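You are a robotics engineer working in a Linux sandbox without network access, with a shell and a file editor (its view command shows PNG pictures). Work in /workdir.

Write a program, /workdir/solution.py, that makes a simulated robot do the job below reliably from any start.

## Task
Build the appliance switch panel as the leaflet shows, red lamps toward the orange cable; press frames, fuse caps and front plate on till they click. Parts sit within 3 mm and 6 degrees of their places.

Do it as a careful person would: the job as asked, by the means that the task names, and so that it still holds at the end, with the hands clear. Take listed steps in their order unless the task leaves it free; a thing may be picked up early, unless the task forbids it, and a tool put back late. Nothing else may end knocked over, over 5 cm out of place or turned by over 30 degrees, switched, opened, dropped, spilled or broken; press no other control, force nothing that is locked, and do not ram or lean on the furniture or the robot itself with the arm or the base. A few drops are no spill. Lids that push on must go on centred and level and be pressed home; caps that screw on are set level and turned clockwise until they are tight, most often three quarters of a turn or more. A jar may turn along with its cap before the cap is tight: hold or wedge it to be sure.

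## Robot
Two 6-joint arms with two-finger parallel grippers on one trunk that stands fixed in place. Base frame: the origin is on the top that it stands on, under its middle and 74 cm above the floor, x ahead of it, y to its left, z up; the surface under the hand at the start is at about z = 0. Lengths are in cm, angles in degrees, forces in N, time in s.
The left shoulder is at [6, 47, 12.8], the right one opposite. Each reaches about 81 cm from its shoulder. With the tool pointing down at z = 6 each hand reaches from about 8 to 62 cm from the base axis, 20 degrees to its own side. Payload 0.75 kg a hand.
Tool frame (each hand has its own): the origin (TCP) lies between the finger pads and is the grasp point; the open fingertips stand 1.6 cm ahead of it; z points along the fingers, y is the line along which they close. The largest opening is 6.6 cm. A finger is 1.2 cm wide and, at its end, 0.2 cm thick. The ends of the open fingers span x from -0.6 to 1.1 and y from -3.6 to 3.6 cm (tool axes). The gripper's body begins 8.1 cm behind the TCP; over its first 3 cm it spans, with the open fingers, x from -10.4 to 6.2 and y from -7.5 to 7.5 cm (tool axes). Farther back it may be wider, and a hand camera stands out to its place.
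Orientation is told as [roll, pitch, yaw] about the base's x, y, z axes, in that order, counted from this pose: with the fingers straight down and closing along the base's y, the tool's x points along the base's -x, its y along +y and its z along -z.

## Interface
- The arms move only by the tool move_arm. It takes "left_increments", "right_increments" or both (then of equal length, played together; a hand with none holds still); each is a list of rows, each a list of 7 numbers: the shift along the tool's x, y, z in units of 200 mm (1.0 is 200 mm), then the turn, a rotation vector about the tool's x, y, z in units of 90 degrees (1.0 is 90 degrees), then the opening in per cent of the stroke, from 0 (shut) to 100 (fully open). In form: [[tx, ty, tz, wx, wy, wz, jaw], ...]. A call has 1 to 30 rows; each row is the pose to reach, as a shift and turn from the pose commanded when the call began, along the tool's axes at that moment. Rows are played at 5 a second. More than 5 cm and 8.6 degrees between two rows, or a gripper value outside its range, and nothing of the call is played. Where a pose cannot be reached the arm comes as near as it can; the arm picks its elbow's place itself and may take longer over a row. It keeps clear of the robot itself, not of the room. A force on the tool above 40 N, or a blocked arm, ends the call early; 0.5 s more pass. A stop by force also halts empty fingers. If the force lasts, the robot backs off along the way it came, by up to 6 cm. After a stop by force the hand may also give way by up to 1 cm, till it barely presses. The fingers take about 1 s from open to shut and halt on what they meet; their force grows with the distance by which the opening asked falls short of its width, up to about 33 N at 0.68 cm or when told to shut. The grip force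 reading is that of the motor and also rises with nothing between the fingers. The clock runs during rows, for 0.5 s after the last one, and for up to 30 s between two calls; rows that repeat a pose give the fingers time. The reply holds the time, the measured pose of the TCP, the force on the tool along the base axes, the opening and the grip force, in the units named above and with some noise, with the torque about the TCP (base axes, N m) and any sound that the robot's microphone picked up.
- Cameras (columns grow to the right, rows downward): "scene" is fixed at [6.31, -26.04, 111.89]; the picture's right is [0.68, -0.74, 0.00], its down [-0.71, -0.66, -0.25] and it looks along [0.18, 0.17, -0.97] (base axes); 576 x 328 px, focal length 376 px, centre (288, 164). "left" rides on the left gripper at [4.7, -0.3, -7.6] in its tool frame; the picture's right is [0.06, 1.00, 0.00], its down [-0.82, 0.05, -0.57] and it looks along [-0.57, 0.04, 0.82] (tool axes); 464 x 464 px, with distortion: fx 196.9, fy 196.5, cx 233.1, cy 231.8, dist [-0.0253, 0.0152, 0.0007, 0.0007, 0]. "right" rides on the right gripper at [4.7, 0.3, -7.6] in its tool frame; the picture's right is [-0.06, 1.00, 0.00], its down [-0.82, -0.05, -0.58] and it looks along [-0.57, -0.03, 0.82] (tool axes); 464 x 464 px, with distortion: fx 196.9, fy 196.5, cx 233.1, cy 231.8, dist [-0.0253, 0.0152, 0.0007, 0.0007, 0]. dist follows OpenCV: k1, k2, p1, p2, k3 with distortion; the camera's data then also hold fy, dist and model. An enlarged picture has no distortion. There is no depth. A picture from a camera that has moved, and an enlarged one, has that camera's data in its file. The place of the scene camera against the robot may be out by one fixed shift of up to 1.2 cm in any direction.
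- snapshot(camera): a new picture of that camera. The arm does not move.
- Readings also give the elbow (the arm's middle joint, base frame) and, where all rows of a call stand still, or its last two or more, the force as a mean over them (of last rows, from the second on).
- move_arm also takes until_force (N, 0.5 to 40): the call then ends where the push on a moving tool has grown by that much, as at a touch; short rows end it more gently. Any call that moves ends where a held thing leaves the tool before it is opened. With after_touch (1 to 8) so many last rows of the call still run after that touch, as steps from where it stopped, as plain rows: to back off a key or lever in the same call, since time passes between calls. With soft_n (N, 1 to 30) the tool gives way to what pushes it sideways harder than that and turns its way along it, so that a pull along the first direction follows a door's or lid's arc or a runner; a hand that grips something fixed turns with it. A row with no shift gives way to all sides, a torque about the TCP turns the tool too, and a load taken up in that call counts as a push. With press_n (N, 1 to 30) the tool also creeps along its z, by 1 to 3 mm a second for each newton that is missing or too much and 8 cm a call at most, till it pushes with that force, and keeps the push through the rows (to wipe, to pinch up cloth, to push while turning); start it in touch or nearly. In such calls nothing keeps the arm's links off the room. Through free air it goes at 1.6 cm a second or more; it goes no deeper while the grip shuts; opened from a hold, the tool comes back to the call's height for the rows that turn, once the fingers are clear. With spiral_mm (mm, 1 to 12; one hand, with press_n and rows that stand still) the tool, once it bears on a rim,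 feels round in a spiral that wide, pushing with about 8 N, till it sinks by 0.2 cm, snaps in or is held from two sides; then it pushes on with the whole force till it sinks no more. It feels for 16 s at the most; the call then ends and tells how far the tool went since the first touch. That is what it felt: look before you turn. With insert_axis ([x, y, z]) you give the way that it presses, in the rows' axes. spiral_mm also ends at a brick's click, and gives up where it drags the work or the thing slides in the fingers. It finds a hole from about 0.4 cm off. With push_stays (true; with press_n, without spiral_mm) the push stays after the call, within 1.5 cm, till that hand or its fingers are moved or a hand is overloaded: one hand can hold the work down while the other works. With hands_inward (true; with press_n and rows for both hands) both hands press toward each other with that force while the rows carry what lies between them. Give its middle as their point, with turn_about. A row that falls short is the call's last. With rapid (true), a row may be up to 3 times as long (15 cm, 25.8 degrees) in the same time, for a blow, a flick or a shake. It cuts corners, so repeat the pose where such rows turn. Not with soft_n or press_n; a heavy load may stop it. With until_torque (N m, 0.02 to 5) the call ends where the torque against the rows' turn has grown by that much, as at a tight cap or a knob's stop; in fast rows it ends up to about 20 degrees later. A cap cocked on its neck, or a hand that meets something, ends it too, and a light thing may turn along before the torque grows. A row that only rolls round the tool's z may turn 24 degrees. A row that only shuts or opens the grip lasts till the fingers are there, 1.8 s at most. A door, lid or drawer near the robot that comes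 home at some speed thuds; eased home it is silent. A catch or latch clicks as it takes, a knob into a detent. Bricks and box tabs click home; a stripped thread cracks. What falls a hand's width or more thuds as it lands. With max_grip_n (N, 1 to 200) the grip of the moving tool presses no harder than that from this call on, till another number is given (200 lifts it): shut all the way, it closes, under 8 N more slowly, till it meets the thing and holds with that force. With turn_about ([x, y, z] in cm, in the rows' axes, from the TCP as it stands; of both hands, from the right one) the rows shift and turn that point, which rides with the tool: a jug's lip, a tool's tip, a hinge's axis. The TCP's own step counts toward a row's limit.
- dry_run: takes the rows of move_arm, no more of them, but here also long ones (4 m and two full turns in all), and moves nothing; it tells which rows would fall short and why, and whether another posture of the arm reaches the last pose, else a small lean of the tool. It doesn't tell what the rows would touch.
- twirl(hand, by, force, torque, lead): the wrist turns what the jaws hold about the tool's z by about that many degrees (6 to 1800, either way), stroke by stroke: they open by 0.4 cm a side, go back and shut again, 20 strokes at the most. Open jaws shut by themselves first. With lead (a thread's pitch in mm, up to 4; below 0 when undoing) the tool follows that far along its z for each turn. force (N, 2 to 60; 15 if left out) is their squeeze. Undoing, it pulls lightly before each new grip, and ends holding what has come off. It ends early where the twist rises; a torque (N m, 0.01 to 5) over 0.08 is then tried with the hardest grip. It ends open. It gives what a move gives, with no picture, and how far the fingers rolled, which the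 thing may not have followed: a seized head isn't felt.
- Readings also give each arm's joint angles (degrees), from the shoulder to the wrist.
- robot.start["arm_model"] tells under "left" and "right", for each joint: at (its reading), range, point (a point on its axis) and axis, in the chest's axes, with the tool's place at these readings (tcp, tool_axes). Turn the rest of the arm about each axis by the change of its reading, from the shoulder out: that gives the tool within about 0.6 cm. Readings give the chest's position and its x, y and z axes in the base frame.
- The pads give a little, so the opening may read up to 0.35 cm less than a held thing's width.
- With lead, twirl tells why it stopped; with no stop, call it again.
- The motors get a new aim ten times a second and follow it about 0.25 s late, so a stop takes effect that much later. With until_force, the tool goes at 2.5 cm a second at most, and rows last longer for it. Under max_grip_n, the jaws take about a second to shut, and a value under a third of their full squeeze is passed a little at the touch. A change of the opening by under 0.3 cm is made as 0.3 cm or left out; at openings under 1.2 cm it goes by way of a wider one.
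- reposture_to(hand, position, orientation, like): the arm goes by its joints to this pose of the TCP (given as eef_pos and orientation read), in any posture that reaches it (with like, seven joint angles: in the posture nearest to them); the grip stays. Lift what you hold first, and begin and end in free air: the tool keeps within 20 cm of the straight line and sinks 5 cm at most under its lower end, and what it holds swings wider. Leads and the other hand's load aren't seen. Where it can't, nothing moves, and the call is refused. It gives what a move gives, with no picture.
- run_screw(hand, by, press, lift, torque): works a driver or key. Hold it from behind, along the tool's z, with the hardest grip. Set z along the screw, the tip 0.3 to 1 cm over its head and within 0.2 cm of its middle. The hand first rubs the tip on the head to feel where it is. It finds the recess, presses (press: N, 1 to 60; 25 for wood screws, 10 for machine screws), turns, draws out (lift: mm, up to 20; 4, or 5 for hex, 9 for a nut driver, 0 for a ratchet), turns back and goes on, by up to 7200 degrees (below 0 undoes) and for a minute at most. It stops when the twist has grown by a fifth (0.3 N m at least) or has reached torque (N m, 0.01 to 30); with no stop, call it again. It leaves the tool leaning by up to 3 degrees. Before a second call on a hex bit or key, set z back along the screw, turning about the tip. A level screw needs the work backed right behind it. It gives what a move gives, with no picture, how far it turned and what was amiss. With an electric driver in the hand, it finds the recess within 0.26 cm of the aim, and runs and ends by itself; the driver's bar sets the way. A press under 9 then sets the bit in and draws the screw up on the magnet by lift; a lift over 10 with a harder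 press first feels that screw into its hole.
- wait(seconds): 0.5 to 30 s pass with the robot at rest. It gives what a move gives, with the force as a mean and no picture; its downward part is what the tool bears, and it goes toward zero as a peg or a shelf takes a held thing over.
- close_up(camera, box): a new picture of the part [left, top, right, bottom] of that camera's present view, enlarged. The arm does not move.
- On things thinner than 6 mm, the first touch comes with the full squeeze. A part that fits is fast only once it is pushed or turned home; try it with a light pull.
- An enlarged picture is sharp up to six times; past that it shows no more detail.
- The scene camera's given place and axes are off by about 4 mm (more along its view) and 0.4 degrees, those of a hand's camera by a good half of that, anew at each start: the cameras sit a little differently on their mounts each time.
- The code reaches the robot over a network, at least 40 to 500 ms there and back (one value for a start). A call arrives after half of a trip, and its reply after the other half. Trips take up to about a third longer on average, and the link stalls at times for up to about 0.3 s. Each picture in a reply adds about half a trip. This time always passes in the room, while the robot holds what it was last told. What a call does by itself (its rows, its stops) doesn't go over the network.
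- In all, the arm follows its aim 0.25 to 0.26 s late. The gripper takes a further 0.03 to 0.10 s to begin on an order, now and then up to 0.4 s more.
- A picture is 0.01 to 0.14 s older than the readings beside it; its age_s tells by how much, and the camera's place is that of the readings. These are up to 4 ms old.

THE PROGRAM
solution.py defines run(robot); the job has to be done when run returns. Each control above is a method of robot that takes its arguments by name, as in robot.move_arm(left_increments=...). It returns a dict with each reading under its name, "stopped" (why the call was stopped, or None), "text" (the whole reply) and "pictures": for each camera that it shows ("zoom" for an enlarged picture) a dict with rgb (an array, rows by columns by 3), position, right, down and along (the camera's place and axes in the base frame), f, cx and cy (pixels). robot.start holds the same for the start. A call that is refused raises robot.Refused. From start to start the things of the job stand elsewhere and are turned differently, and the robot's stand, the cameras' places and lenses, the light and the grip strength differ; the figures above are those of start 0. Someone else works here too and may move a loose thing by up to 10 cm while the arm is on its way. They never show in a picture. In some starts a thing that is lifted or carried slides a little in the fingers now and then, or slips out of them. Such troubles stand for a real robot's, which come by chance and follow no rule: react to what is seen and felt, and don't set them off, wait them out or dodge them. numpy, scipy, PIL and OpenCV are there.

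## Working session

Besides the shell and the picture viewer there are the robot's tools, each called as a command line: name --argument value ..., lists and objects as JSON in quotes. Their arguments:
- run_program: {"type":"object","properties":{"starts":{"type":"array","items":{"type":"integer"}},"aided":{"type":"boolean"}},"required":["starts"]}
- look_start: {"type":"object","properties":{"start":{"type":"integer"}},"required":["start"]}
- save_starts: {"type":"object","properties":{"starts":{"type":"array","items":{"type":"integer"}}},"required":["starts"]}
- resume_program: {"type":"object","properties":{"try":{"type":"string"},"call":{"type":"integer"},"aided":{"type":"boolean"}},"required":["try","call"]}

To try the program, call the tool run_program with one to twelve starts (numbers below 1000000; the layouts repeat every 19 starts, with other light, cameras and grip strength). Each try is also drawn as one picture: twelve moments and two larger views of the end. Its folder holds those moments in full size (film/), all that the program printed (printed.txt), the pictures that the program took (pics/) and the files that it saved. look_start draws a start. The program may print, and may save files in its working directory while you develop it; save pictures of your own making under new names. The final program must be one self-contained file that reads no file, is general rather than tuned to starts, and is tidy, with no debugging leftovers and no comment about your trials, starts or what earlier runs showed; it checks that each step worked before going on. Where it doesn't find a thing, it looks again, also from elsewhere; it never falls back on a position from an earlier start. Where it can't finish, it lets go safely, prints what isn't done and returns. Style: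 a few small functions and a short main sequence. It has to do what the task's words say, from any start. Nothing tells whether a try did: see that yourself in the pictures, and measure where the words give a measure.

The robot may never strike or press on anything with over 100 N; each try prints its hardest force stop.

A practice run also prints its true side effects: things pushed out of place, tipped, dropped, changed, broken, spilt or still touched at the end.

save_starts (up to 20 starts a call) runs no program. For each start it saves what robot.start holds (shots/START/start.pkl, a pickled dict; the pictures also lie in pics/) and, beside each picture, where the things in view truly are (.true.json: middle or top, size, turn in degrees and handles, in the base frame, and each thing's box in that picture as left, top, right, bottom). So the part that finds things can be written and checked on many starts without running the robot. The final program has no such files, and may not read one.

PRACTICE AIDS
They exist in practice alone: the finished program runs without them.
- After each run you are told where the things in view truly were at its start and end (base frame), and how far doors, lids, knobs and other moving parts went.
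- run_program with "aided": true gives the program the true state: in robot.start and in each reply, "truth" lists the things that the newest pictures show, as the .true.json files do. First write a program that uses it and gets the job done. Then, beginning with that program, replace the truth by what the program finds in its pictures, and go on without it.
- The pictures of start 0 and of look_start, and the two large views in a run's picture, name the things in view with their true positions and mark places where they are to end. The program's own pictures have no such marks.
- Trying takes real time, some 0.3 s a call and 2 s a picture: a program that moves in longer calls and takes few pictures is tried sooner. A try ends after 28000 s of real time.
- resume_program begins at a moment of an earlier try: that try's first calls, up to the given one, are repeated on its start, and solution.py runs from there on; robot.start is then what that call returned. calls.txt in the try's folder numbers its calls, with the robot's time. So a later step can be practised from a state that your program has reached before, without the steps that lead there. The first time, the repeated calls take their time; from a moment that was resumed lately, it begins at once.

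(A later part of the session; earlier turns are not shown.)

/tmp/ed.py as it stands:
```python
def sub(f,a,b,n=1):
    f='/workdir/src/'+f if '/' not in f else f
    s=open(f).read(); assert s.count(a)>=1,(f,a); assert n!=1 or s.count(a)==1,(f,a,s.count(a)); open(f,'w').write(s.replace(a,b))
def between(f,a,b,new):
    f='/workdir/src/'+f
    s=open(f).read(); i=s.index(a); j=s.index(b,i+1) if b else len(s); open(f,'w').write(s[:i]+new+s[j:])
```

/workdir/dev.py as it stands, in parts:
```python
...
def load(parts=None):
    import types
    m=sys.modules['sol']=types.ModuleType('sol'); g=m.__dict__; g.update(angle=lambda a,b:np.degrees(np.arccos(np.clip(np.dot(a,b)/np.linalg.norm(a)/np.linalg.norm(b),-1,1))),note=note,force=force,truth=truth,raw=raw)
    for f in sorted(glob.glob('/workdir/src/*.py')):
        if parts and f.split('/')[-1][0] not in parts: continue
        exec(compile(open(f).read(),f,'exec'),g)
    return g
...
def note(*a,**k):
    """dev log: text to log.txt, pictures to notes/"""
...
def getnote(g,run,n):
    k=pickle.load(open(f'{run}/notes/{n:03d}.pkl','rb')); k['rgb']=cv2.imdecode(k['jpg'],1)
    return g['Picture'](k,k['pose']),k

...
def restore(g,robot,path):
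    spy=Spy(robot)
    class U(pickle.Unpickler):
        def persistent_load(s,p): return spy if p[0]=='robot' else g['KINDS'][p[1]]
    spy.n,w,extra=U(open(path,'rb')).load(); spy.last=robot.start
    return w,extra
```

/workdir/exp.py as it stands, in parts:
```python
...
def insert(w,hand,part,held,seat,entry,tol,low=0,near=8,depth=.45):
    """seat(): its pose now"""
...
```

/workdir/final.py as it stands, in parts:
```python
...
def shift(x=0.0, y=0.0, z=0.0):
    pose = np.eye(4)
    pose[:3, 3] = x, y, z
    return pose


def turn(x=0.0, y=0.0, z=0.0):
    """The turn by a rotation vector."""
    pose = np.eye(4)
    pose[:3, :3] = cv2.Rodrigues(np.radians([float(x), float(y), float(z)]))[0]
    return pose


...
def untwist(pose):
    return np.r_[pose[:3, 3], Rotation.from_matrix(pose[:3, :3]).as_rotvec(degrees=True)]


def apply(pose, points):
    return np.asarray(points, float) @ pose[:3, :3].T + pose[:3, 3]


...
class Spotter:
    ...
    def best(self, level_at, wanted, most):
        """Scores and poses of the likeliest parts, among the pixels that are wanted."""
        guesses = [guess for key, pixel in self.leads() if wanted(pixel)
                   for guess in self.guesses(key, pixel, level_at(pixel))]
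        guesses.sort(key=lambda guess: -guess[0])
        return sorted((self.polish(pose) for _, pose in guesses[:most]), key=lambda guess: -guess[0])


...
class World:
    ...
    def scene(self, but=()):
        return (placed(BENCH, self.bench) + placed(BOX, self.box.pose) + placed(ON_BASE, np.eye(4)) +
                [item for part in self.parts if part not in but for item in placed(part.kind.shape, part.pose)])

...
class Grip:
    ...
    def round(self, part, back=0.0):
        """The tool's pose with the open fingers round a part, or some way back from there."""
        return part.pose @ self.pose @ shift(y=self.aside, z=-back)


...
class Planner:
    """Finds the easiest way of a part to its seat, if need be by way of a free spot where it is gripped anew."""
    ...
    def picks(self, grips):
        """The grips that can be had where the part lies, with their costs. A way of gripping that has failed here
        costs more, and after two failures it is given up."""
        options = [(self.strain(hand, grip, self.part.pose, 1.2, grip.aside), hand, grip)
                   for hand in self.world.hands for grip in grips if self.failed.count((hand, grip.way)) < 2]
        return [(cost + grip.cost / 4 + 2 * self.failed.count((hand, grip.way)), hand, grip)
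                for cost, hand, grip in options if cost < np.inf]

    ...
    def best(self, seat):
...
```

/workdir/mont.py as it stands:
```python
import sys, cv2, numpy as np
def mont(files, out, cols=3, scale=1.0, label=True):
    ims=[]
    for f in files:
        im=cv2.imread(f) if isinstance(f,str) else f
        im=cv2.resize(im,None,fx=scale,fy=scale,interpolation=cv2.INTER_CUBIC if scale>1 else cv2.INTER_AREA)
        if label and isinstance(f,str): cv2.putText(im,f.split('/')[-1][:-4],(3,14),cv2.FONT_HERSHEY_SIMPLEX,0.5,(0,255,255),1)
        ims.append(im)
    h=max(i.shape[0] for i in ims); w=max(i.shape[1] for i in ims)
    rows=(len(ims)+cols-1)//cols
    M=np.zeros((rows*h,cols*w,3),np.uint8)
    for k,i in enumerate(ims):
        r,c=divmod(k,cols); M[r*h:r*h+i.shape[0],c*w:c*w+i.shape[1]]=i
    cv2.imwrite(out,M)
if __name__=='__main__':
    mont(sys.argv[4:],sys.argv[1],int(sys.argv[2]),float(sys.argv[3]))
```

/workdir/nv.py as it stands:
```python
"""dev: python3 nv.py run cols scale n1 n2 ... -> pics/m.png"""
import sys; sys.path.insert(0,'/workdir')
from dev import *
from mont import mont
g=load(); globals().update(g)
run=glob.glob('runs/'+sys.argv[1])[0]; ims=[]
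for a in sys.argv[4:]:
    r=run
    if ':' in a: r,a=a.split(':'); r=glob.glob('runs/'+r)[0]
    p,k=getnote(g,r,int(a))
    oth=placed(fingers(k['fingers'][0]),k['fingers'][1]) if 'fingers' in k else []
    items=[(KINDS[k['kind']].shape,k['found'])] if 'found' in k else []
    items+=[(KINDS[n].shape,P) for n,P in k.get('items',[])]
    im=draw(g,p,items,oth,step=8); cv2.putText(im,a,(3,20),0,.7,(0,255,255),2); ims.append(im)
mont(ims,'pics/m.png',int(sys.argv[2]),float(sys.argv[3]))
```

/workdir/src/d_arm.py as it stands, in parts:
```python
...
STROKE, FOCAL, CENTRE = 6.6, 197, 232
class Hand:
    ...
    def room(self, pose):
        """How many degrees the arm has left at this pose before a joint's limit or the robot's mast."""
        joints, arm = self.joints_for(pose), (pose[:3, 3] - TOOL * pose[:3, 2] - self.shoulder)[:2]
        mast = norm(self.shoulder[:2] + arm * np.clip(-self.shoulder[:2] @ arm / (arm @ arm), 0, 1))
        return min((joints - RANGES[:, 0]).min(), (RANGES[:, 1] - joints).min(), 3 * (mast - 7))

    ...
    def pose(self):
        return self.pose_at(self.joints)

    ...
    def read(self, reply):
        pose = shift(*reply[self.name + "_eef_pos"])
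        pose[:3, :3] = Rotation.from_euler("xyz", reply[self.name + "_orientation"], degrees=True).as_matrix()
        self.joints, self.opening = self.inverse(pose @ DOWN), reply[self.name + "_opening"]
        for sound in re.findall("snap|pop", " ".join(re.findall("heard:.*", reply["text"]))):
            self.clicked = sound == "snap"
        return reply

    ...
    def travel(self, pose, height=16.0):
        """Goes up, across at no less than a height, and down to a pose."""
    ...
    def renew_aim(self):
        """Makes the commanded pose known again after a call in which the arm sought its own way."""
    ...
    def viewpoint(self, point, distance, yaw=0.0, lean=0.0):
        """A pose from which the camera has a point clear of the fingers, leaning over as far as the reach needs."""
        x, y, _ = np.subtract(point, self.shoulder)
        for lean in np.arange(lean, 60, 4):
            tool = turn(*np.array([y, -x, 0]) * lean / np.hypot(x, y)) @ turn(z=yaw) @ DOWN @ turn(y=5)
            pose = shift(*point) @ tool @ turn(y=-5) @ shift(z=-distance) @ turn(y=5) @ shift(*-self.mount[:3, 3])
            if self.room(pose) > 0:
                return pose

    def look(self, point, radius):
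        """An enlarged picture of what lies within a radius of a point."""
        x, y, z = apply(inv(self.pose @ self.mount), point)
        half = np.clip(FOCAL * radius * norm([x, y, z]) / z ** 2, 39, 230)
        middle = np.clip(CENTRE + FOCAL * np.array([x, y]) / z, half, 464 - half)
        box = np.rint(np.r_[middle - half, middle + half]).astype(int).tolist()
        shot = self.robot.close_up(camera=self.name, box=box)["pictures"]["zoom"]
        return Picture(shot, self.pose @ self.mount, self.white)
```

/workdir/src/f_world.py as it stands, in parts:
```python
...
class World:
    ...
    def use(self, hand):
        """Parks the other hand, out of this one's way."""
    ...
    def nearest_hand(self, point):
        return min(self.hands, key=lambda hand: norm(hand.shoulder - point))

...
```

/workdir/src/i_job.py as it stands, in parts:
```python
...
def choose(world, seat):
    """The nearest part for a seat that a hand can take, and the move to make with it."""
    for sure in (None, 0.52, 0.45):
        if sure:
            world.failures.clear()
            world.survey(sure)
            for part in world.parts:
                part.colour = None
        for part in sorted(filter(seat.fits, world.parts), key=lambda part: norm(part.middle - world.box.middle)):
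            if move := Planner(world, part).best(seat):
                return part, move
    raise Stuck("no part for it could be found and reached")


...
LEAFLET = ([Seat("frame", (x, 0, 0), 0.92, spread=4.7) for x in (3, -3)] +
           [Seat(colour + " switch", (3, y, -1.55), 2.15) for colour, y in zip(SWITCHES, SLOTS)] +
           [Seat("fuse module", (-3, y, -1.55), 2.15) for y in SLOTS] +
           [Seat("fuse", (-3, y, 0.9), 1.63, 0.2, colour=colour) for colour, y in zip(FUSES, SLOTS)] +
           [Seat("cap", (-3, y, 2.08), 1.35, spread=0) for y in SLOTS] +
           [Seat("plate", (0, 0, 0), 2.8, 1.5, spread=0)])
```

```bash
cd /workdir && cat src/f_world.py
```

```text
# ---------------------------------------------------------------- what lies where

BOX_HEIGHT = 6.65
BENCH = [block((-60, 60), 160, (-9, -6.65), "any"), block((-14, 18), 88, (-6.65, -5.45), "wood"),
         Solid([(18.6 + x + 0.79 * z, y, z - 6.65) for x in (-1.2, 9) for y in (-22, 22) for z in (0, 28)], "any")]
GROUNDS = (0, 1, len(BENCH))  # the solids of a scene on which loose parts lie: table, board and the box's base
ON_BASE = [rod([(radius, 0), (radius, height)], "finger", x, y) for x, y, radius, height in
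           ((0, 0, 6, 3), (0, 0, 3, 110), (6, 47, 11.3, 3), (6, 47, 8.8, 18), (6, -47, 11.3, 3), (6, -47, 8.8, 18))]
TILES = [(x, y * side) for side in (1, -1) for x, y in ((39, 39), (19, 39), (19, 13), (39, 13))]
FRINGE = [(x, y * side) for side in (1, -1) for x, y in ((29, 26), (10, 24), (30, 58), (47, 26), (26, 2))]
BOX_VIEWS = ((0, 0, 25), (-90, 20, 25), (0, 30, 25), (90, 10, 25), (0, 0, 16))
DOUBTS = np.r_[5, 5, .2, 10, np.tile([2, .7, .7, 3, 1.5, 4, .2, .2, .2, .25, .25, .25], 2)]


def levelled(pose):
    return shift(*pose[:2, 3], BOX_HEIGHT) @ turn(z=heading(pose))


class Part:
    def __init__(self, kind, pose):
        self.kind, self.pose, self.seated, self.colour = kind, pose, False, None

    @property
    def middle(self):
        return apply(self.pose, self.kind.middle)


class World:
    """The two hands, the box and the parts that have been found."""

    def __init__(self, robot):
        self.hands = [Hand(robot, "left"), Hand(robot, "right")]
        self.box, self.parts, self.stands = Part(KINDS["box"], shift(33, 0, BOX_HEIGHT)), [], []
        self.bench, self.box_seen = self.box.pose, False
        self.busy, self.failures, self.hint = self.hands[0], [], None

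    def panel(self):
        """The box and the parts that sit in it, as one shape."""
        return BOX + [solid for part in self.parts if part.seated
                      for solid in moved(part.kind.shape, inv(self.box.pose) @ part.pose)]

    def scene(self, but=()):
        return (placed(BENCH, self.bench) + placed(BOX, self.box.pose) + placed(ON_BASE, np.eye(4)) +
                [item for part in self.parts if part not in but for item in placed(part.kind.shape, part.pose)])

    def levels(self, picture):
        """A function that tells how high the bench or the panel is where a pixel shows it."""
        eye, scene = picture.pose[:3, 3], self.scene([part for part in self.parts if not part.seated])
        def level(pixel):
            ray = picture.rays([pixel])
            return eye[2] + ray[0, 2] * min(cast(scene, eye, ray)[0][0], 200)
        return level

    def failed_at(self, kind, point):
        """The hands and grips with which a part at about this point could not be taken."""
        return [(hand, grip) for other, at, hand, grip in self.failures if other is kind and norm(at - point) < 1]

    def use(self, hand):
        """Parks the other hand, out of this one's way."""
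        for other in self.hands:
            park = shift(28, 42 * other.side, 25) @ DOWN
            if other is not hand and norm(other.pose[:3, 3] - park[:3, 3]) > 4:
                self.busy = other
                other.travel(park, 22)
        self.busy = hand or self.busy
        return hand

    def nearest_hand(self, point):
        return min(self.hands, key=lambda hand: norm(hand.shoulder - point))

    def find_box(self):
        kind = self.box.kind
        for x, y in [(33, 0)] + TILES:
            hand = self.use(self.nearest_hand((x, y, 0)))
            hand.travel(hand.viewpoint((x, y, 5), 38), 22)
            picture = hand.look((x, y, 5), 22)
            spotter = Spotter(picture, kind, norm(picture.pose[:3, 3] - (x, y, 5)))
            for _, pose in spotter.best(lambda pixel: BOX_HEIGHT - 5.45, lambda pixel: True, 4)[:1]:
                fits = [Fit([picture], self.panel(), pose @ turn(z=yaw), hand.fingers() + hand.carried(),
                            (2, 2, 2, 5, 5, 5), 1.5) for yaw in (0, 90, 180, 270)]
                fit = max(fits, key=lambda fit: fit.share + picture.most("orange", apply(fit.pose, CABLE), 0.6))
                note("box", [round(f.share, 2) for f in fits], [picture.most("orange", apply(f.pose, CABLE), 0.6) for f in fits])
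                if fit.share > 0.45:
                    return self.move_box(levelled(fit.pose))
        raise Stuck("the switch box was not found")

    def calibrate(self):
        """Learns each arm's joint offsets, camera mount and colour cast from views of the box and of the fingers."""
        start, sights = self.box.pose, []
        for hand in self.hands:
            self.use(hand)
            seen = 0
            for yaw, lean, distance in BOX_VIEWS + BOX_VIEWS:
                hand.jaw = STROKE if distance > 20 else 4
                hand.travel(hand.viewpoint(self.box.pose[:3, 3], distance, yaw, lean), 18 if seen > 2 else 22)
                picture = hand.look(self.box.pose[:3, 3], 11 if seen else 14)
                guess = self.box.pose if seen else Spotter(picture, self.box.kind, distance).polish(self.box.pose)[1]
                for reach in (3, 0.6):
                    fit = Fit([picture], BOX, guess, hand.fingers(), (3, 3, 2, 5, 5, 5), reach)
                    guess = fit.pose
                note("calibrate", hand.name, yaw, lean, distance, round(fit.share, 2))
                if fit.share > 0.6:
                    sights.append((hand, hand.joints, inv(picture.pose) @ fit.pose))
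                    rim = np.median(picture.colours(picture.project(apply(fit.pose, RIM))), 0)
                    seen += 1
                    hand.white = hand.white * (rim / rim.mean()) ** (1 / seen)
                    note("white", hand.white, rim)
                if distance < 20:
                    picture = hand.look(hand.pose[:3, 3], 4)
                    fit = Fit([picture], fingers(hand.opening), hand.pose, (), (.3,) * 6, 0.5)
                    note("fingers", round(fit.share, 2), untwist(inv(hand.pose) @ fit.pose))
                    sights += [(hand, None, inv(picture.pose) @ fit.pose @ shift(x=.06))] * int(fit.share > 0.65)
                self.adjust(start, sights)
                if seen >= len(BOX_VIEWS):
                    break
            if seen < 3:
                raise Stuck("the box could not be measured")

    def adjust(self, start, sights):
        def misses(values):
            self.box.pose = self.bench = start @ shift(*values[:3]) @ turn(z=values[3])
            for hand, own in zip(self.hands, values[4:].reshape(2, 12)):
                hand.offsets, hand.mount = own[:6], hand.nominal @ twist(own[6:])
            return np.concatenate([values / DOUBTS] + [
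                untwist(hand.mount @ seen) / (.04, .04, .05, .5, .5, .5) if joints is None else
                untwist(inv(self.box.pose) @ hand.pose_at(joints) @ hand.mount @ seen) / (.03, .03, .04, .12, .12, .08)
                for hand, joints, seen in sights])
        misses(least_squares(misses, np.zeros(28), loss="soft_l1", f_scale=2, x_scale=DOUBTS, xtol=1e-4).x)

    def track_box(self, hand, loose=()):
        """Measures the box with the parts in it anew: it stands loose, and the arm's errors change with its posture."""
        shape, others = self.panel(), hand.fingers() + hand.carried()
        others += [item for part in loose for item in placed(part.kind.shape, part.pose)]
        pictures, guess = [], levelled(self.box.pose)
        for radius, reach in ((8, 0.6), (16, 1.5)):
            pictures.insert(0, hand.look(apply(hand.pose, (0, 0, 4)), radius))
            near, far = (Fit(pictures, shape, guess, others, (.5, .5, .15, .15, .15, 1.5), r) for r in (0, reach))
            fit = far if far.share > near.share + 0.02 else near
            if fit.share > 0.45 and fit.count > 600:
                break
        note("panel", [round(f.share, 2) for f in (near, far)], fit.count, untwist(inv(self.box.pose) @ fit.pose), picture=pictures[0], items=[("box", fit.pose)] + [(p.kind.name, fit.pose @ inv(self.box.pose) @ p.pose) for p in self.parts if p.seated], fingers=(hand.opening, hand.pose))
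        self.box_seen = False
        if fit.share > (0.24 if hand.load and hand.load.part.kind.name == "plate" else 0.35):
            self.move_box(fit.pose)

    def move_box(self, pose):
        change, self.box_seen = pose @ inv(self.box.pose), True
        for part in [part for part in self.parts if part.seated] + [self.box]:
            part.pose = change @ part.pose

    def recognise(self, hand, kind, guess, but=(), margin=1.0):
        """Looks closely for a part near a guess; returns its pose and how well it agrees with the picture."""
        middle = apply(guess, kind.middle)
        picture = hand.look(middle, 1.3 * kind.radius + margin)
        spotter = Spotter(picture, kind, norm(middle - picture.pose[:3, 3]))
        near = picture.project(middle), spotter.size * (0.6 + margin / kind.radius)
        options = [(0, guess), spotter.polish(guess)] + spotter.best(
            self.levels(picture), lambda pixel: norm(pixel - near[0]) < near[1], 4)[:2]
        others, results = self.scene(but) + hand.fingers(), []
        for _, pose in options:
            upright = kind.period == 1 and pose[2, 2] > 0.9
            spread = (.6, .6, .15, 1, 1, .1) if upright else (.6, .6, .6, 6, 6, 6)
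            fit = Fit([picture], kind.shape, pose, others, spread, 0.15 * kind.radius)
            paints = max(spotter.score(fit.pose), (fit.share - 0.1) * kind.large)
            results.append(((paints + fit.share) / 2 - max(0.45 - fit.share, 0), fit.pose))
        quality, pose = max(results, key=lambda result: result[0] + 0.08 * (result is results[0]))
        pose = kind.rested(picture, pose, others)
        note("recognise", kind.name, apply(pose, kind.middle), round(angle(pose[:3, 2], (0, 0, 1))), round(heading(pose)), f"{quality:.2f} {quality:.2f}", picture=picture, guess=guess, found=pose, kind=kind.name, fingers=(hand.opening, hand.pose))
        return kind.nearest(pose, guess), quality, picture

    def taken(self, kind, point):
        """Whether a known part is at a point, so that no part of this kind can be."""
        def inside(part):
            low, high = part.kind.corners.min(0) - (0.3, 0.3, 3), part.kind.corners.max(0) + 0.3
            local = apply(inv(part.pose), point)
            twin = part.kind is kind and norm(point - part.middle) < 0.7 * kind.radius
            return twin or np.all((local > low) & (local < high))
        return any(inside(part) for part in self.parts)

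    def missing(self):
        families = [part.kind.family for part in self.parts]
        return [kind for kind in KINDS.values() if families.count(kind.family) < KIT.get(kind.family, 0)]

    def worth_a_look(self, kind, point):
        """Whether a missing part of this kind could be at a point, within reach."""
        return (kind in self.missing() and 0 < point[0] < 58 and abs(point[1]) < 68 and
                not self.taken(kind, point) and len(self.failed_at(kind, point)) < 3)

    def scan(self, hand, point, radius, sure):
        """Adds the missing parts that the hand sees, with more than some sureness, within a radius of a point."""
        picture = hand.look(point, radius)
        eye = picture.pose[:3, 3]
        note("scan", point, picture=picture, fingers=(hand.opening, hand.pose))
        for kind in self.missing():
            scene, tried = self.scene() + hand.fingers(), []

            def free(pixel):
                return cast(scene, eye, picture.rays([pixel]))[1][0] in GROUNDS

            for score, guess in Spotter(picture, kind, norm(eye - point)).best(self.levels(picture), free, 10):
                middle = apply(guess, kind.middle)
                if (score < sure - 0.08 or not self.worth_a_look(kind, middle) or
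                        any(norm(middle - other) < 0.7 * kind.radius for other in tried)):
                    continue
                tried.append(middle)
                pose, quality, _ = self.recognise(hand, kind, guess)
                if quality > sure and not self.taken(kind, apply(pose, kind.middle)):
                    self.parts.append(Part(kind, pose))
                    self.stands += [(pose[:2, 3], kind.radius + 1)] * (kind.stand > 0)

    def survey(self, sure=0.6):
        """Looks at one place after another until no part is missing."""
        places = TILES + FRINGE
        if self.hint is not None:
            places = [self.hint] + sorted(places, key=lambda place: norm(place - self.hint))
        for x, y in places:
            if not self.missing():
                break
            hand = self.use(self.nearest_hand((x, y, 0)))
            hand.jaw = STROKE
            hand.travel(hand.viewpoint((x, y, 2), 38), 22)
            self.scan(hand, np.array((x, y, 2)), 16.5, sure)

    def lose(self, part, near):
        """Gives up the place of a part; it will be looked for near a point first."""
        self.parts.remove(part)
        self.hint = near[:2]


KIT = {"plate": 1, "frame": 2, "blue switch": 1, "green switch": 1, "yellow switch": 1, "fuse module": 4,
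       "black switch": 1, "cap": 4, "fuse": 4}
```

```bash
cd /workdir && python3 nv.py 052_start120 3 0.9 86 88 89 90 91 && cat pk.py | head -30
```

```text
"""dev: how the insertions went"""
import sys,re,glob,collections
R=collections.defaultdict(list)
for f in sorted(glob.glob('runs/'+sys.argv[1]+'/log.txt')):
    cur=None; s=f.split('start')[1].split('/')[0]
    for l in open(f):
        if l.startswith('PLAN'):
            fam=re.search(r'(frame|switch|module|fuse|cap|plate) at',l).group(1); cur=[s+':']; R[fam].append(cur)
        w=l.split(' ')[0]
        if w in('peck','down','felt') and cur: cur.append(w[0])
for fam,v in R.items():
    c=collections.defaultdict(list)
    for x in v:
        if len(x)>1: c[''.join(x[1:])].append(x[0][:-1])
    print(fam,{k:(len(a) if len(a)>6 else a) for k,a in c.items()})
```

View /workdir/pics/m.png

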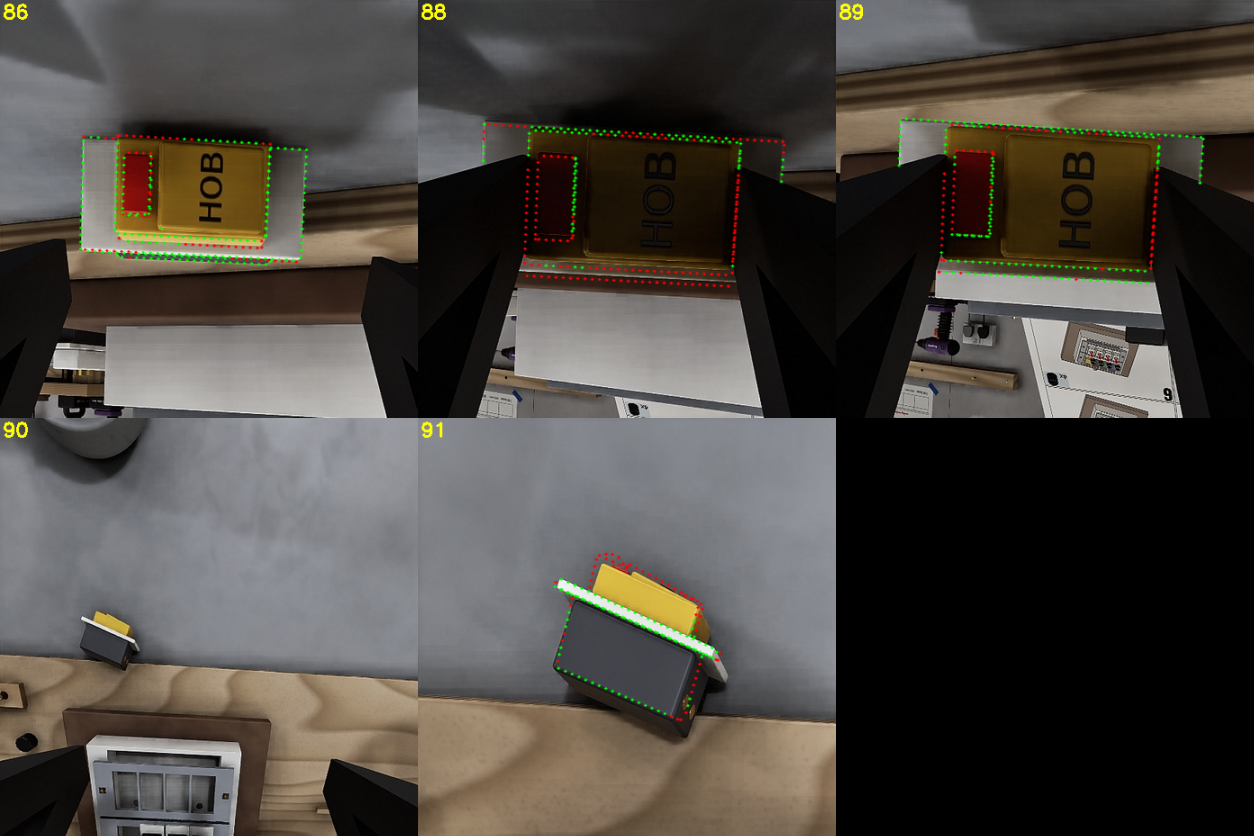

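```bash
cd /workdir && cat src/e_spot.py; grep saved runs/052_start120/log.txt
```

```text
# ---------------------------------------------------------------- spotting parts by their paints

class Kind:
    """A sort of part: its shape, the paint to look for, the ways it can lie and the turns that leave it alike."""

    def __init__(self, name, shape, keys, rests, period=360, stand=0.0, foils=()):
        self.name, self.shape, self.keys, self.period = name, shape, keys, period
        self.family, self.stand = name.replace("racked ", ""), stand
        self.corners = np.concatenate([solid.points for solid in shape])
        self.middle = (self.corners.min(0) + self.corners.max(0)) / 2
        self.radius = norm(self.corners - self.middle, axis=1).max()
        self.rests = [shift(z=stand - apply(rest, self.corners)[:, 2].min()) @ rest for rest in rests]
        self.large = self.radius > 5
        self.paints = sorted(({solid.paint for solid in shape} | set(foils)) - {"brass"})
        self.stencils = {}

    def alike(self, pose, step=None):
        """The poses in which the part looks the same."""
        return [pose @ turn(z=yaw) for yaw in range(0, 360, max(self.period, step or 1))]

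    def nearest(self, pose, to):
        """Of the poses that look the same, the one nearest to another."""
        return pose @ turn(z=self.period * round(heading(inv(pose) @ to) / self.period))

    def rested(self, picture, pose, others):
        """A pose that is nearly one of the ways to lie is fitted again as exactly that: pictures tell tilt poorly."""
        up = max((pose[:3, :3] @ rest[2, :3] for rest in self.rests), key=lambda up: up[2])
        if up[2] < 0.99 or self.period == 1:
            return pose
        middle = shift(*apply(pose, self.middle))
        level = turn(*np.degrees(np.cross(up, (0, 0, 1)))) @ inv(middle) @ pose
        return Fit([picture], moved(self.shape, level), middle, others, (.3, .3, .3, .05, .05, 3), 0.4).pose @ level

    def stencil(self, pose, eye):
        """Points on and around the part as seen from about there, with a column for each paint."""
        toward = apply(inv(pose), eye) - self.middle
        key = tuple(np.rint(4 * toward / norm(toward)))
        if key not in self.stencils:
            back = np.array(key) / norm(key)
            across = np.linalg.svd([back])[2][1:]
            eye, ticks = self.middle + 10 * self.radius * back, np.linspace(-1.3, 1.3, 35) * self.radius
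            rays = self.middle - eye + np.stack(np.meshgrid(ticks, ticks), -1).reshape(-1, 2) @ across
            depth, which, _ = cast(placed(self.shape, np.eye(4)), eye, rays)
            away, nearest = distance_transform_edt(which.reshape(35, 35) < 0, return_indices=True)
            points = eye + rays * depth.reshape(35, 35)[tuple(nearest)].reshape(-1, 1)
            paints = np.array([solid.paint for solid in self.shape] + [""])[which]
            keep = away.ravel() < 3.7
            self.stencils[key] = points[keep], (paints[keep, None] == self.paints).astype(np.float32)
        return self.stencils[key]


class Spotter:
    """Compares stencils of one kind of part with a picture in which such a part is about so far away."""

    def __init__(self, picture, kind, distance):
        self.picture, self.kind, self.eye = picture, kind, picture.pose[:3, 3]
        self.size = kind.radius * picture.f / distance
        self.zoom = min(1.0, 28 / self.size)
        self.maps = np.dstack([cv2.resize(picture.paint(name), None, fx=self.zoom, fy=self.zoom,
                                          interpolation=cv2.INTER_AREA) for name in kind.paints])
        self.weights = np.array([WEIGHTS.get(name, 1.0) for name in kind.paints], np.float32)

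    def agreement(self, pixels, marks):
        """The correlation between a stencil's paints and those seen at each of some sets of pixels."""
        height, width, _ = self.maps.shape
        at = (pixels * self.zoom).astype(int)
        seen = self.maps[np.clip(at[..., 1], 0, height - 1), np.clip(at[..., 0], 0, width - 1)] * self.weights
        seen, marks = seen - seen.mean(-2, keepdims=True), (marks - marks.mean(0)) * self.weights
        power = (marks ** 2).sum() + 1e-6
        return (seen * marks).sum((-1, -2)) / np.sqrt(power * ((seen ** 2).sum((-1, -2)) + 0.03 * power))

    def score(self, pose):
        points, marks = self.kind.stencil(pose, self.eye)
        return self.agreement(self.picture.project(apply(pose, points)), marks)

    def leads(self):
        """Pixels worth a try, each with the paint that it would be the middle of."""
        found, size = [], self.size * self.zoom
        for key in self.kind.keys:
            paint = self.maps[..., self.kind.paints.index(key)]
            if self.kind.large:
                near = cv2.blur(paint, (int(1.5 * size),) * 2)[::int(0.6 * size), ::int(0.6 * size)]
                found += [(key, at[::-1] * int(0.6 * size)) for at in np.argwhere((near > 0.12) & (near < 0.85))]
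                continue
            width = size * (0.45 if len(self.kind.paints) == 1 else 0.15 if key == "red" else 0.3)
            raised = cv2.GaussianBlur(paint, (0, 0), width) - cv2.GaussianBlur(paint, (0, 0), 2 * width)
            peaks = np.argwhere((raised == cv2.dilate(raised, np.ones((int(size / 2) | 1,) * 2))) & (raised > 0.04))
            found += [(key, at[::-1]) for at in peaks[np.argsort(-raised[tuple(peaks.T)])[:int(24 / self.kind.radius)]]]
        return [(key, (at + 0.5) / self.zoom) for key, at in found]

    def guesses(self, key, pixel, level):
        """The best score and pose of each way of lying, for a part with a paint centred near a pixel."""
        kind, picture, found = self.kind, self.picture, []
        ticks = np.linspace(-.25, .25, 6 if kind.large else 5) * self.size
        steps = np.stack(np.meshgrid(ticks, ticks), -1).reshape(-1, 2)
        foot, column = picture.on_level(pixel, level + 1), kind.paints.index(key)
        for rest in kind.rests:
            best = (0, None)
            for yaw in range(0, kind.period if rest[2, 2] > 0.9 else 360, 15):
                pose = shift(*foot[:2], level) @ turn(z=yaw) @ rest
                points, marks = kind.stencil(pose, self.eye)
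                points = apply(pose, points)
                middle = np.average(points, 0, marks[:, column] + 1e-6)
                pixels = picture.project(points[::2] + picture.on_level(pixel, middle[2]) - middle)
                scores = self.agreement(pixels + steps[:, None], marks[::2])
                if scores.max() > best[0]:
                    there = picture.on_level(pixel + steps[scores.argmax()], middle[2])
                    best = scores.max(), shift(*there - middle) @ pose
            found.append(best)
        return [guess for guess in found if guess[0] > 0.3]

    def polish(self, pose):
        """Climbs to the best score nearby; returns it with its pose."""
        ray = apply(pose, self.kind.middle) - self.eye
        stride, rise = 0.08 * self.kind.radius, 0.7 * self.kind.large
        tilt = 8 if len(self.kind.rests) > 2 else 0
        moves = np.array([(stride, 0, 0, 0, 0, 0), (0, stride, 0, 0, 0, 0), (*ray * rise / ray[2], 0, 0, 0),
                          (0, 0, 0, tilt, 0, 0), (0, 0, 0, 0, tilt, 0), (0, 0, 0, 0, 0, 6)])
        moves = np.r_[np.zeros((1, 6)), moves[moves.any(1)], -moves[moves.any(1)]]
        for scale in (1, 0.5, 0.25):
            points, marks = self.kind.stencil(pose, self.eye)
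            nudges = np.array([twist(move * scale) for move in moves])
            for _ in range(6):
                centre = shift(*apply(pose, self.kind.middle))
                poses = centre @ nudges @ inv(centre) @ pose
                pixels = self.picture.project(points @ poses[:, :3, :3].transpose(0, 2, 1) + poses[:, None, :3, 3])
                scores = self.agreement(pixels, marks) - 0.002 * moves.any(1)
                pose = poses[scores.argmax()]
                if scores.argmax() == 0:
                    break
        return scores.max(), pose

    def best(self, level_at, wanted, most):
        """Scores and poses of the likeliest parts, among the pixels that are wanted."""
        guesses = [guess for key, pixel in self.leads() if wanted(pixel)
                   for guess in self.guesses(key, pixel, level_at(pixel))]
        guesses.sort(key=lambda guess: -guess[0])
        return sorted((self.polish(pose) for _, pose in guesses[:most]), key=lambda guess: -guess[0])


WEIGHTS = dict(red=2.0, orange=1.5, blue=1.4, green=1.4, yellow=1.4, black=0.8)
UPRIGHT = [np.eye(4)]
TUMBLED = UPRIGHT + [turn(x=86), turn(x=-86), turn(y=76), turn(y=-76)]
KINDS = {kind.name: kind for kind in (
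    Kind("box", BOX, ["white"], UPRIGHT),
    Kind("plate", PLATE, ["steel"], UPRIGHT, 180, 2),
    Kind("frame", FRAME, ["grey"], UPRIGHT, 180, 0.8),
    *(Kind(paint + " switch", switch(paint), [paint], TUMBLED) for paint in ("blue", "green", "yellow")),
    Kind("black switch", switch("black"), ["black", "red"], TUMBLED, foils=("blue", "green", "yellow")),
    Kind("fuse module", HOLDER, ["white"], TUMBLED, 180),
    Kind("cap", CAP, ["black"], UPRIGHT, 1),
    Kind("racked fuse", RACKED_FUSE, ["steel"], UPRIGHT, 1, 1.2),
    Kind("fuse", FUSE, ["steel"], [turn(x=90)], 1))}
saved s0 at call 73 t 112.0 cpu 15
saved s1 at call 113 t 170.5 cpu 18
saved s2 at call 154 t 234.3 cpu 20
saved s3 at call 177 t 268.9 cpu 22
saved s4 at call 201 t 305.5 cpu 24
saved s5 at call 237 t 359.8 cpu 26
```

```bash
cd /workdir && cat src/c_vision.py
```

```text
# ---------------------------------------------------------------- fitting shapes to pictures

class Picture:
    """An undistorted picture and the pose of its camera."""

    def __init__(self, shot, pose, white=(1, 1, 1)):
        self.rgb = shot["rgb"] / np.float32(255 * np.asarray(white))
        self.f, self.centre, self.pose = shot["f"], np.array([shot["cx"], shot["cy"]]), pose
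        self.size = np.array(self.rgb.shape[1::-1])
        self.soft, self.tints, self.maps = {}, None, {}

    def project(self, points):
        seen = apply(inv(self.pose), points)
        return self.f * seen[..., :2] / np.maximum(seen[..., 2:], 0.1) + self.centre

    def rays(self, pixels):
        pixels = np.asarray(pixels, float)
        flat = np.concatenate([(pixels - self.centre) / self.f, np.ones(pixels.shape[:-1] + (1,))], -1)
        return flat @ self.pose[:3, :3].T

    def on_level(self, pixels, z):
        rays = self.rays(pixels)
        return self.pose[:3, 3] + rays * ((z - self.pose[2, 3]) / rays[..., 2:])

    def holds(self, pixels, margin=0):
        return np.all((pixels >= margin) & (pixels <= self.size - margin), -1)

    def colours(self, pixels, blur=0.8):
        if blur not in self.soft:
            self.soft[blur] = cv2.GaussianBlur(self.rgb, (0, 0), blur)
        at = (np.asarray(pixels) - 0.5).astype(np.float32)
        flat = at.reshape(-1, at.shape[-2] if at.ndim > 2 else 1, 2)
        got = cv2.remap(self.soft[blur], flat[..., 0], flat[..., 1], cv2.INTER_LINEAR, borderMode=cv2.BORDER_REPLICATE)
        return got.reshape(at.shape[:-1] + (3,))

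    def paint(self, name):
        """How well each pixel agrees with a paint, from 0 to 1."""
        if self.tints is None:
            red, green, blue = cv2.split(cv2.GaussianBlur(self.rgb, (0, 0), 1) + 0.03)
            self.tints = (red + green + blue) / 3 - 0.03, np.log(red / green), np.log(blue / green)
        if name not in self.maps:
            (shade, a, b), (dark, bright, hue_a, hue_b, stray) = self.tints, PAINTS[name]
            full = np.clip((a * hue_a + b * hue_b) / (hue_a ** 2 + hue_b ** 2 + 1e-6), 0.5, 1.1)
            self.maps[name] = (np.clip(2 * shade / dark - 1, 0, 1) * np.clip(1 + (bright - shade) / 0.2, 0, 1) *
                               np.exp(-((a - full * hue_a) ** 2 + (b - full * hue_b) ** 2) / (2 * stray ** 2)))
        return self.maps[name]

    def most(self, name, point, radius):
        """The best agreement with a paint within a radius of a point."""
        (x, y), span = self.project(point), radius * self.f / norm(point - self.pose[:3, 3])
        top, bottom, left, right = np.clip([y - span, y + span + 1, x - span, x + span + 1], 0, None).astype(int)
        return float(self.paint(name)[top:bottom, left:right].max(initial=0))


def cast(scene, eye, rays):
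    """Follows rays into (solid, pose) pairs: depth, number of the solid (-1: none) and face normal."""
    depth, which, normal = np.full(len(rays), 1e4), np.full(len(rays), -1), np.zeros((len(rays), 3))
    unit = rays / norm(rays, axis=1)[:, None]
    for number, (solid, pose) in enumerate(scene):
        corners = apply(pose, solid.points) - eye
        middle = corners.mean(0)
        near = np.flatnonzero(middle @ middle - (unit @ middle) ** 2 <= ((corners - middle) ** 2).sum(1).max())
        facing = solid.planes[:, :3] @ pose[:3, :3].T
        slope = rays[near] @ facing.T
        reach = -(facing @ (eye - pose[:3, 3]) + solid.planes[:, 3]) / np.where(slope == 0, 1e-9, slope)
        entry = np.where(slope < 0, reach, -1e9)
        enter, leave = entry.max(1), np.where(slope >= 0, reach, 1e9).min(1)
        hit = (enter < leave) & (enter > 0) & (enter < depth[near])
        depth[near[hit]], which[near[hit]], normal[near[hit]] = enter[hit], number, facing[entry[hit].argmax(1)]
    return depth, which, normal


def placed(shape, pose):
    return [(solid, pose) for solid in shape]


def outline(picture, shape, pose, others=(), step=5.0):
    """Points on the edges of a shape that the picture shows, their tangents, and which side is brighter."""
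    edges = np.concatenate([solid.edges for solid in shape])
    ends = picture.project(apply(pose, edges))
    lengths = np.minimum(norm(ends[:, 1] - ends[:, 0], axis=1), 1500)
    marks = np.arange(step / 2, lengths.sum(), step)
    on = np.searchsorted(np.cumsum(lengths), marks)
    share = (np.cumsum(lengths)[on] - marks) / lengths[on]
    tangents = edges[on, 1] - edges[on, 0]
    points = edges[on, 0] + tangents * share[:, None]
    tangents = tangents / norm(tangents, axis=1)[:, None]
    inside = picture.holds(picture.project(apply(pose, points)), 5)
    points, tangents = points[inside], tangents[inside]
    pixels, across = edge_pixels(picture, pose, points, tangents)
    scene = placed(shape, pose) + list(others)
    offsets = np.array([0, -1.2, 1.2, -5, 5])[:, None, None] * across
    depth, which, normal = (a.reshape(5, len(points), *a.shape[1:]) for a in
                            cast(scene, picture.pose[:3, 3], picture.rays(pixels + offsets).reshape(-1, 3)))
    own = apply(inv(picture.pose) @ pose, points)[:, 2]
    hidden = (depth[0] < own - 0.06) | ((which[3:] >= len(shape)) & (depth[3:] < own - 0.5)).any(0)
    paints = [solid.paint for solid, _ in scene] + ["any"]
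    kind = np.array([paints.index(p) for p in paints])[which]
    crease = (normal[1] * normal[2]).sum(1) < 0.85
    border = (kind[1] != kind[2]) | (np.abs(depth[1] - depth[2]) > 0.35)
    mine = ((which[1:3] >= 0) & (which[1:3] < len(shape))).any(0)
    shade = np.array([PAINTS[p][:2] for p in paints])[which]
    shade = shade * np.where((which >= 0) & (normal[..., 2] < 0.6), 0.6, 1)[..., None] ** [1, 0.3]
    side = np.where(shade[2, :, 0] > 0.8 * shade[1, :, 1], 1, np.where(shade[1, :, 0] > 0.8 * shade[2, :, 1], -1, 0))
    side = np.where(kind[1] == kind[2], 0, side)
    weight = np.where(kind[1] == kind[2], np.where(shade[1, :, 1] < 0.3, 0.0, 0.4), 1.0)
    keep = ~hidden & mine & (crease | border) & (weight > 0)
    return points[keep], tangents[keep], side[keep], weight[keep]


def edge_pixels(picture, pose, points, tangents):
    pixels = picture.project(apply(pose, points))
    along = picture.project(apply(pose, points + 0.01 * tangents)) - pixels
    along /= norm(along, axis=-1)[..., None] + 1e-12
    return pixels, along[..., ::-1] * [1, -1]


def contrast(picture, pixels, across, side, offsets, blur):
    """How much of an edge of the expected kind lies at each offset from each point."""
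    along = across[:, None, ::-1] * [1, -1]
    line = pixels[:, None] + offsets[None, :, None] * across[:, None]
    change = sum(picture.colours(line + k * along + blur * across[:, None], blur) -
                 picture.colours(line + k * along - blur * across[:, None], blur) for k in (-1.5, 1.5)) / 2
    light = change.mean(-1)
    tint = norm(change - light[..., None], axis=-1)
    return np.where(side[:, None] * light < -0.005, 0.3 * tint, np.hypot(light, 1.2 * tint))


def slopes_of(picture, pose, points, pixels, across):
    """How many pixels each edge point moves across its edge for each of the six ways to change a pose."""
    moved = np.array([picture.project(apply(pose @ nudge, points)) for nudge in NUDGES])
    return ((moved - pixels) * across).sum(-1).T / 1e-3


def slide(picture, pose, edges, reach):
    """The pose shifted, by up to a reach along each of its axes, so that the most edges lie on edges."""
    points, tangents, side, weight = (column[::len(edges[0]) // 500 + 1] for column in edges)
    pixels, across = edge_pixels(picture, pose, points, tangents)
    slopes = slopes_of(picture, pose, points, pixels, across)[:, :3] * reach
    _, spans, ways = np.linalg.svd(slopes * np.sqrt(2 / len(points)), full_matrices=False)
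    step = max(1.0, spans[0] / 20)
    ticks = [np.arange(-int(span / step), int(span / step) + 1) * step / (span + 1e-6) for span in spans]
    moves = np.stack(np.meshgrid(*ticks), -1).reshape(-1, 3) @ ways
    moves = moves[norm(moves, axis=1) < 1.1]
    seen = contrast(picture, pixels, across, side, np.arange(-50, 51) * step, round(0.8 * step, 1))
    seen = weight[:, None] * seen / (seen + 0.08)
    votes = np.take_along_axis(seen, np.clip(np.rint(slopes @ moves.T / step).astype(int) + 50, 0, 100), 1).sum(0)
    return pose @ shift(*moves[np.argmax(votes * (1 - 0.05 * (moves ** 2).sum(1)))] * reach)


def matches(picture, pose, edges, window):
    """For each edge point: its pixel, its normal, the offset of the edge that is seen, and a weight."""
    points, tangents, side, weight = edges
    pixels, across = edge_pixels(picture, pose, points, tangents)
    step = max(0.5, window / 10)
    offsets = np.arange(-np.ceil(window / step) - 1, np.ceil(window / step) + 2) * step
    seen = contrast(picture, pixels, across, side, offsets, 0.8 if window < 6 else 1.2)
    before, at, after = seen[:, :-2], seen[:, 1:-1], seen[:, 2:]
    peaks = np.where((at >= before) & (at > after), at * np.exp(-(offsets[1:-1] / window) ** 2), 0)
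    best = peaks.argmax(1)[:, None]
    before, at, after, peak = (np.take_along_axis(a, best, 1)[:, 0] for a in (before, at, after, peaks))
    found = offsets[best[:, 0] + 1] + step * 0.5 * (after - before) / np.maximum(2 * at - before - after, 1e-6)
    return pixels, across, found, weight * (peak > 0.008) * at ** 2 / (at ** 2 + 0.04 ** 2)


class Fit:
    """The pose of a shape refined on its edges in some pictures.

    spread is how far the guess may be out along and about the shape's own axes, reach how far to search.
    The result has the pose, the share of the edges that were seen, and the doubt that is left in each axis."""

    def __init__(self, pictures, shape, guess, others=(), spread=(1, 1, 1, 5, 5, 5), reach=0.0, step=5.0):
        self.pose, self.share, self.count, self.doubt = guess, 0.0, 0, np.array(spread, float)
        prior = np.diag(1 / np.square(self.doubt))
        for rounds, windows in enumerate(((14, 11, 9), (7, 5, 4), (3, 2.5, 2, 2))[0 if reach else 1:]):
            views = [(p, outline(p, shape, self.pose, others, step)) for p in pictures]
            views = [view for view in views if len(view[1][0]) >= 8]
            if not views:
                return
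            if reach and not rounds:
                self.pose = slide(views[0][0], self.pose, views[0][1], reach * self.doubt[:3] / self.doubt[:3].max())
                windows = windows * (max(spread[3:]) > 3)
            for window in windows:
                self.improve(views, window, guess, prior)

    def improve(self, views, window, guess, prior):
        slopes, gaps, weights, wanted = [], [], [], 0
        for picture, edges in views:
            pixels, across, found, weight = matches(picture, self.pose, edges, window)
            slopes.append(slopes_of(picture, self.pose, edges[0], pixels, across))
            gaps.append(found)
            weights.append(weight)
            wanted += edges[3].sum()
        slopes, gaps, weights = np.concatenate(slopes), np.concatenate(gaps), np.concatenate(weights)
        change, off = np.zeros(6), untwist(inv(guess) @ self.pose)
        for scale in (0.8, 0.5, 0.35, 0.35):
            trust = weights / (1 + ((gaps - slopes @ change) / (scale * window)) ** 2) ** 2
            pull = slopes.T * trust / (0.6 * window) ** 2
            change = np.linalg.solve(pull @ slopes + prior, pull @ gaps - prior @ off)
        self.pose = self.pose @ twist(change)
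        self.share = weights[np.abs(gaps - slopes @ change) < 1.3].sum() / wanted
        self.count, self.doubt = len(gaps), np.sqrt(np.diag(inv(pull @ slopes + prior)))


NUDGES = [twist(v) for v in np.eye(6) * 1e-3]
```

```bash
cd /workdir && cat > /tmp/t120.py <<'E'
import sys; sys.path.insert(0,'/workdir')
from dev import *
g=load(); globals().update(g)
class R: start={}; Refused=Exception
w,k=restore(g,R,'/workdir/runs/052_start120/s5.pkl')
p,n=getnote(g,'runs/052_start120',91)
part=[q for q in w.parts if q.kind.name=='yellow switch'][0]; kind=part.kind
part.pose=n['found']; print(part.middle,untwist(part.pose)[3:], apply(part.pose,kind.corners)[:,2].min())
def plan():
    P=Planner(w,part); t=time.time(); m=P.best(LEAFLET[5])
    print(' picks',len(P.picks(MODULE_GRIPS)),len(P.picks(ASIDE_GRIPS)),len(P.picks(BODY_GRIPS)), m and (m.hand.name,m.grip.yaw,m.grip.tilt,m.grip.width,m.grip.aside,m.cost,m.final,m.target[:3,3]),time.time()-t)
plan()
rng=np.random.default_rng(0); res=[]
for i in range(40):
    c=shift(*part.middle); g0=shift(*rng.normal(0,.3,3))@c@turn(*rng.normal(0,10,3))@inv(c)@n['found']
    f=Fit([p],kind.shape,g0,w.scene([part]),(1,1,1,12,12,12),.6); f=Fit([p],kind.shape,f.pose,w.scene([part]),(1,1,1,12,12,12),0); res.append((f.share,i,f.pose))
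for s,i,P in sorted(res)[::-1][:4]:
    part.pose=P; print(round(s,2),part.middle,P[:3,2],P[:3,0],apply(P,kind.corners)[:,2].min()); plan()
E
python3 /tmp/t120.py
```

```text
[16.85  0.43  0.93] [ 56.69 -90.53 -75.6 ] -0.6240713786405827
 picks 0 0 0 None 0.6665761470794678
0.8 [16.96 -0.05 -0.01] [-0.94  0.26 -0.24] [-0.34 -0.84  0.42] -2.27802709725042
 picks 0 0 0 None 0.5540204048156738
0.77 [16.96 -0.03  0.02] [-0.94  0.26 -0.24] [-0.34 -0.85  0.41] -2.2302079498935226
 picks 0 0 0 None 0.5597629547119141
0.76 [17.17  0.66  1.61] [-0.87  0.34 -0.35] [-0.32 -0.94 -0.1 ] -0.06561186732560742
 picks 0 0 16 ('right', 90, 110, 3.95, 0.0, np.float64(4.8634861056178655), False, array([13.  , -8.  ,  1.08])) 4.686976194381714
0.74 [17.17  0.67  1.63] [-0.87  0.34 -0.35] [-0.32 -0.94 -0.1 ] -0.04342089542136973
 picks 0 0 16 ('right', 90, 110, 3.95, 0.0, np.float64(4.862445310192025), False, array([13.  , -8.  ,  1.08])) 4.4669108390808105
```

```bash
cd /workdir && python3 - <<'E'
exec(open('/tmp/ed.py').read())
between('d_arm.py','        for lean in np.arange(lean, 60, 4):','    def look(self',
'''        poses = [shift(*point) @ turn(*np.array([y, -x, 0]) * over / np.hypot(x, y)) @ turn(z=yaw) @ DOWN @
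                 shift(z=-distance) @ turn(y=5) @ shift(*-self.mount[:3, 3]) for over in np.arange(lean, 60, 4)]
        return next((pose for pose in poses if self.room(pose) > 0), poses[0])

''')
sub('f_world.py','''    def taken(self, kind, point):''','''    def inspect(self, part):
        """Measures a part from close by and from two sides, as is needed when it leans on something."""
        hand, centre, pictures = self.use(self.nearest_hand(part.middle)), shift(*part.middle), []
        hand.jaw = STROKE
        for yaw, lean in ((0, 0), (-60 * hand.side, 28)):
            hand.travel(hand.viewpoint(part.middle, 22, yaw, lean))
            pictures.insert(0, hand.look(part.middle, 1.3 * part.kind.radius + 1))
        guesses = [shift(z=z) @ centre @ turn(x, y) @ inv(centre) @ part.pose
                   for z in (0, 0.8) for x in (-12, 0, 12) for y in (-12, 0, 12)]
        fits = [Fit(pictures, part.kind.shape, guess, self.scene([part]), (1, 1, 1, 12, 12, 12), 0.6)
                for guess in guesses]
        part.pose = max(fits, key=lambda fit: fit.share).pose
        note("inspect", part.middle, part.pose[:3, 2], np.array([fit.share for fit in fits]), picture=pictures[0], found=part.pose, kind=part.kind.name)

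    def taken(self, kind, point):''')
sub('i_job.py','''                part.colour = None
''','''                part.colour = None
                if seat.fits(part) and part.kind.name in MODULES:
                    world.inspect(part)
''')
E
tail -5 runs/052_start120/calls.txt | cut -c1-150
cat > hook.py <<'E'
for h in w.hands:
    h.read(w.hands[0].robot.start); h.aim=h.joints.copy(); h.way=h.way*0; h.renew_aim()
import pickle
part=[q for q in w.parts if q.kind.name=='yellow switch'][0]
part.pose=pickle.load(open('/workdir/runs/052_start120/notes/091.pkl','rb'))['found']
del LEAFLET[7:]
E
echo 052_start120/s5.pkl > resume.txt; tail -1 runs/052_start120/all.txt | cut -c1-60
```

```text
280 434.6 s close_up
281 437.9 s move_arm
282 439.1 s wait
283 440.1 s reposture_to
284 444.3 s move_arm
[284, "move_arm", {"left_increments": [-0.423245, 1.592909, 
```

resume_program --try "052_start120" --call 284

```text
start 120: the program ran to its end; ended at 592 s after 85 calls; force stops 0; side effects: none; picture: runs/054_start120/film.png
truly, at the start (base frame, cm): fridge switch module middle [15.0, 14.2, 1.9], turned 4.0 degrees; fuse module middle [34.3, -9.0, 3.3], turned -86.0 degrees; cartridge fuse middle [23.0, -10.1, 2.5], turned -90.0 degrees; hood switch module middle [26.8, 42.8, 3.1], turned -141.0 degrees; fuse module middle [33.9, -14.6, 3.3], turned -89.0 degrees; cartridge fuse middle [23.0, -17.3, 2.5], turned -90.0 degrees; washer switch module middle [17.4, 26.5, 2.4], turned 106.0 degrees; fuse module middle [34.3, -20.2, 3.3], turned -92.0 degrees; cartridge fuse middle [23.0, -13.7, 2.5], turned -90.0 degrees; hob switch module middle [15.7, 7.9, 1.2], turned 150.0 degrees; fuse module middle [33.5, -29.8, 3.3], turned 62.0 degrees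; cartridge fuse middle [23.0, -20.9, 2.5], turned -90.0 degrees; grid frame middle [45.5, 27.0, 2.3], turned -90.0 degrees; grid frame middle [36.7, 27.0, 2.3], turned -90.0 degrees; fuse cap middle [27.7, -9.0, 2.1], turned -90.0 degrees; fuse cap middle [27.7, -14.2, 2.1], turned -90.0 degrees
truly, at the end (base frame, cm): fridge switch module middle [36.5, 9.8, 6.9], turned -90.0 degrees; fuse module middle [30.5, 9.8, 7.1], turned -90.0 degrees; hood switch module middle [36.5, 7.3, 6.9], turned -90.0 degrees; fuse module middle [33.9, -14.6, 3.3], turned -89.0 degrees; cartridge fuse middle [23.0, -17.3, 2.5], turned -90.0 degrees; washer switch module middle [36.5, 4.7, 6.9], turned -90.0 degrees; fuse module middle [34.3, -20.2, 3.3], turned -92.0 degrees; cartridge fuse middle [23.0, -13.7, 2.5], turned -90.0 degrees; hob switch module middle [36.5, 2.1, 6.9], turned -90.0 degrees; fuse module middle [33.5, -29.8, 3.3], turned 62.0 degrees; cartridge fuse middle [23.0, -20.9, 2.5], turned -90.0 degrees; grid frame middle [30.5, 6.0, 6.9], turned 90.0 degrees; grid frame middle [36.5, 6.0, 6.9], turned -90.0 degrees; fuse cap middle [27.7, -9.0, 2.1], turned -90.0 degrees; fuse cap middle [27.7, -14.2, 2.1], turned -90.0 degrees; fuse cap middle [27.7, -19.4, 2.1], turned -90.0 degrees
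```

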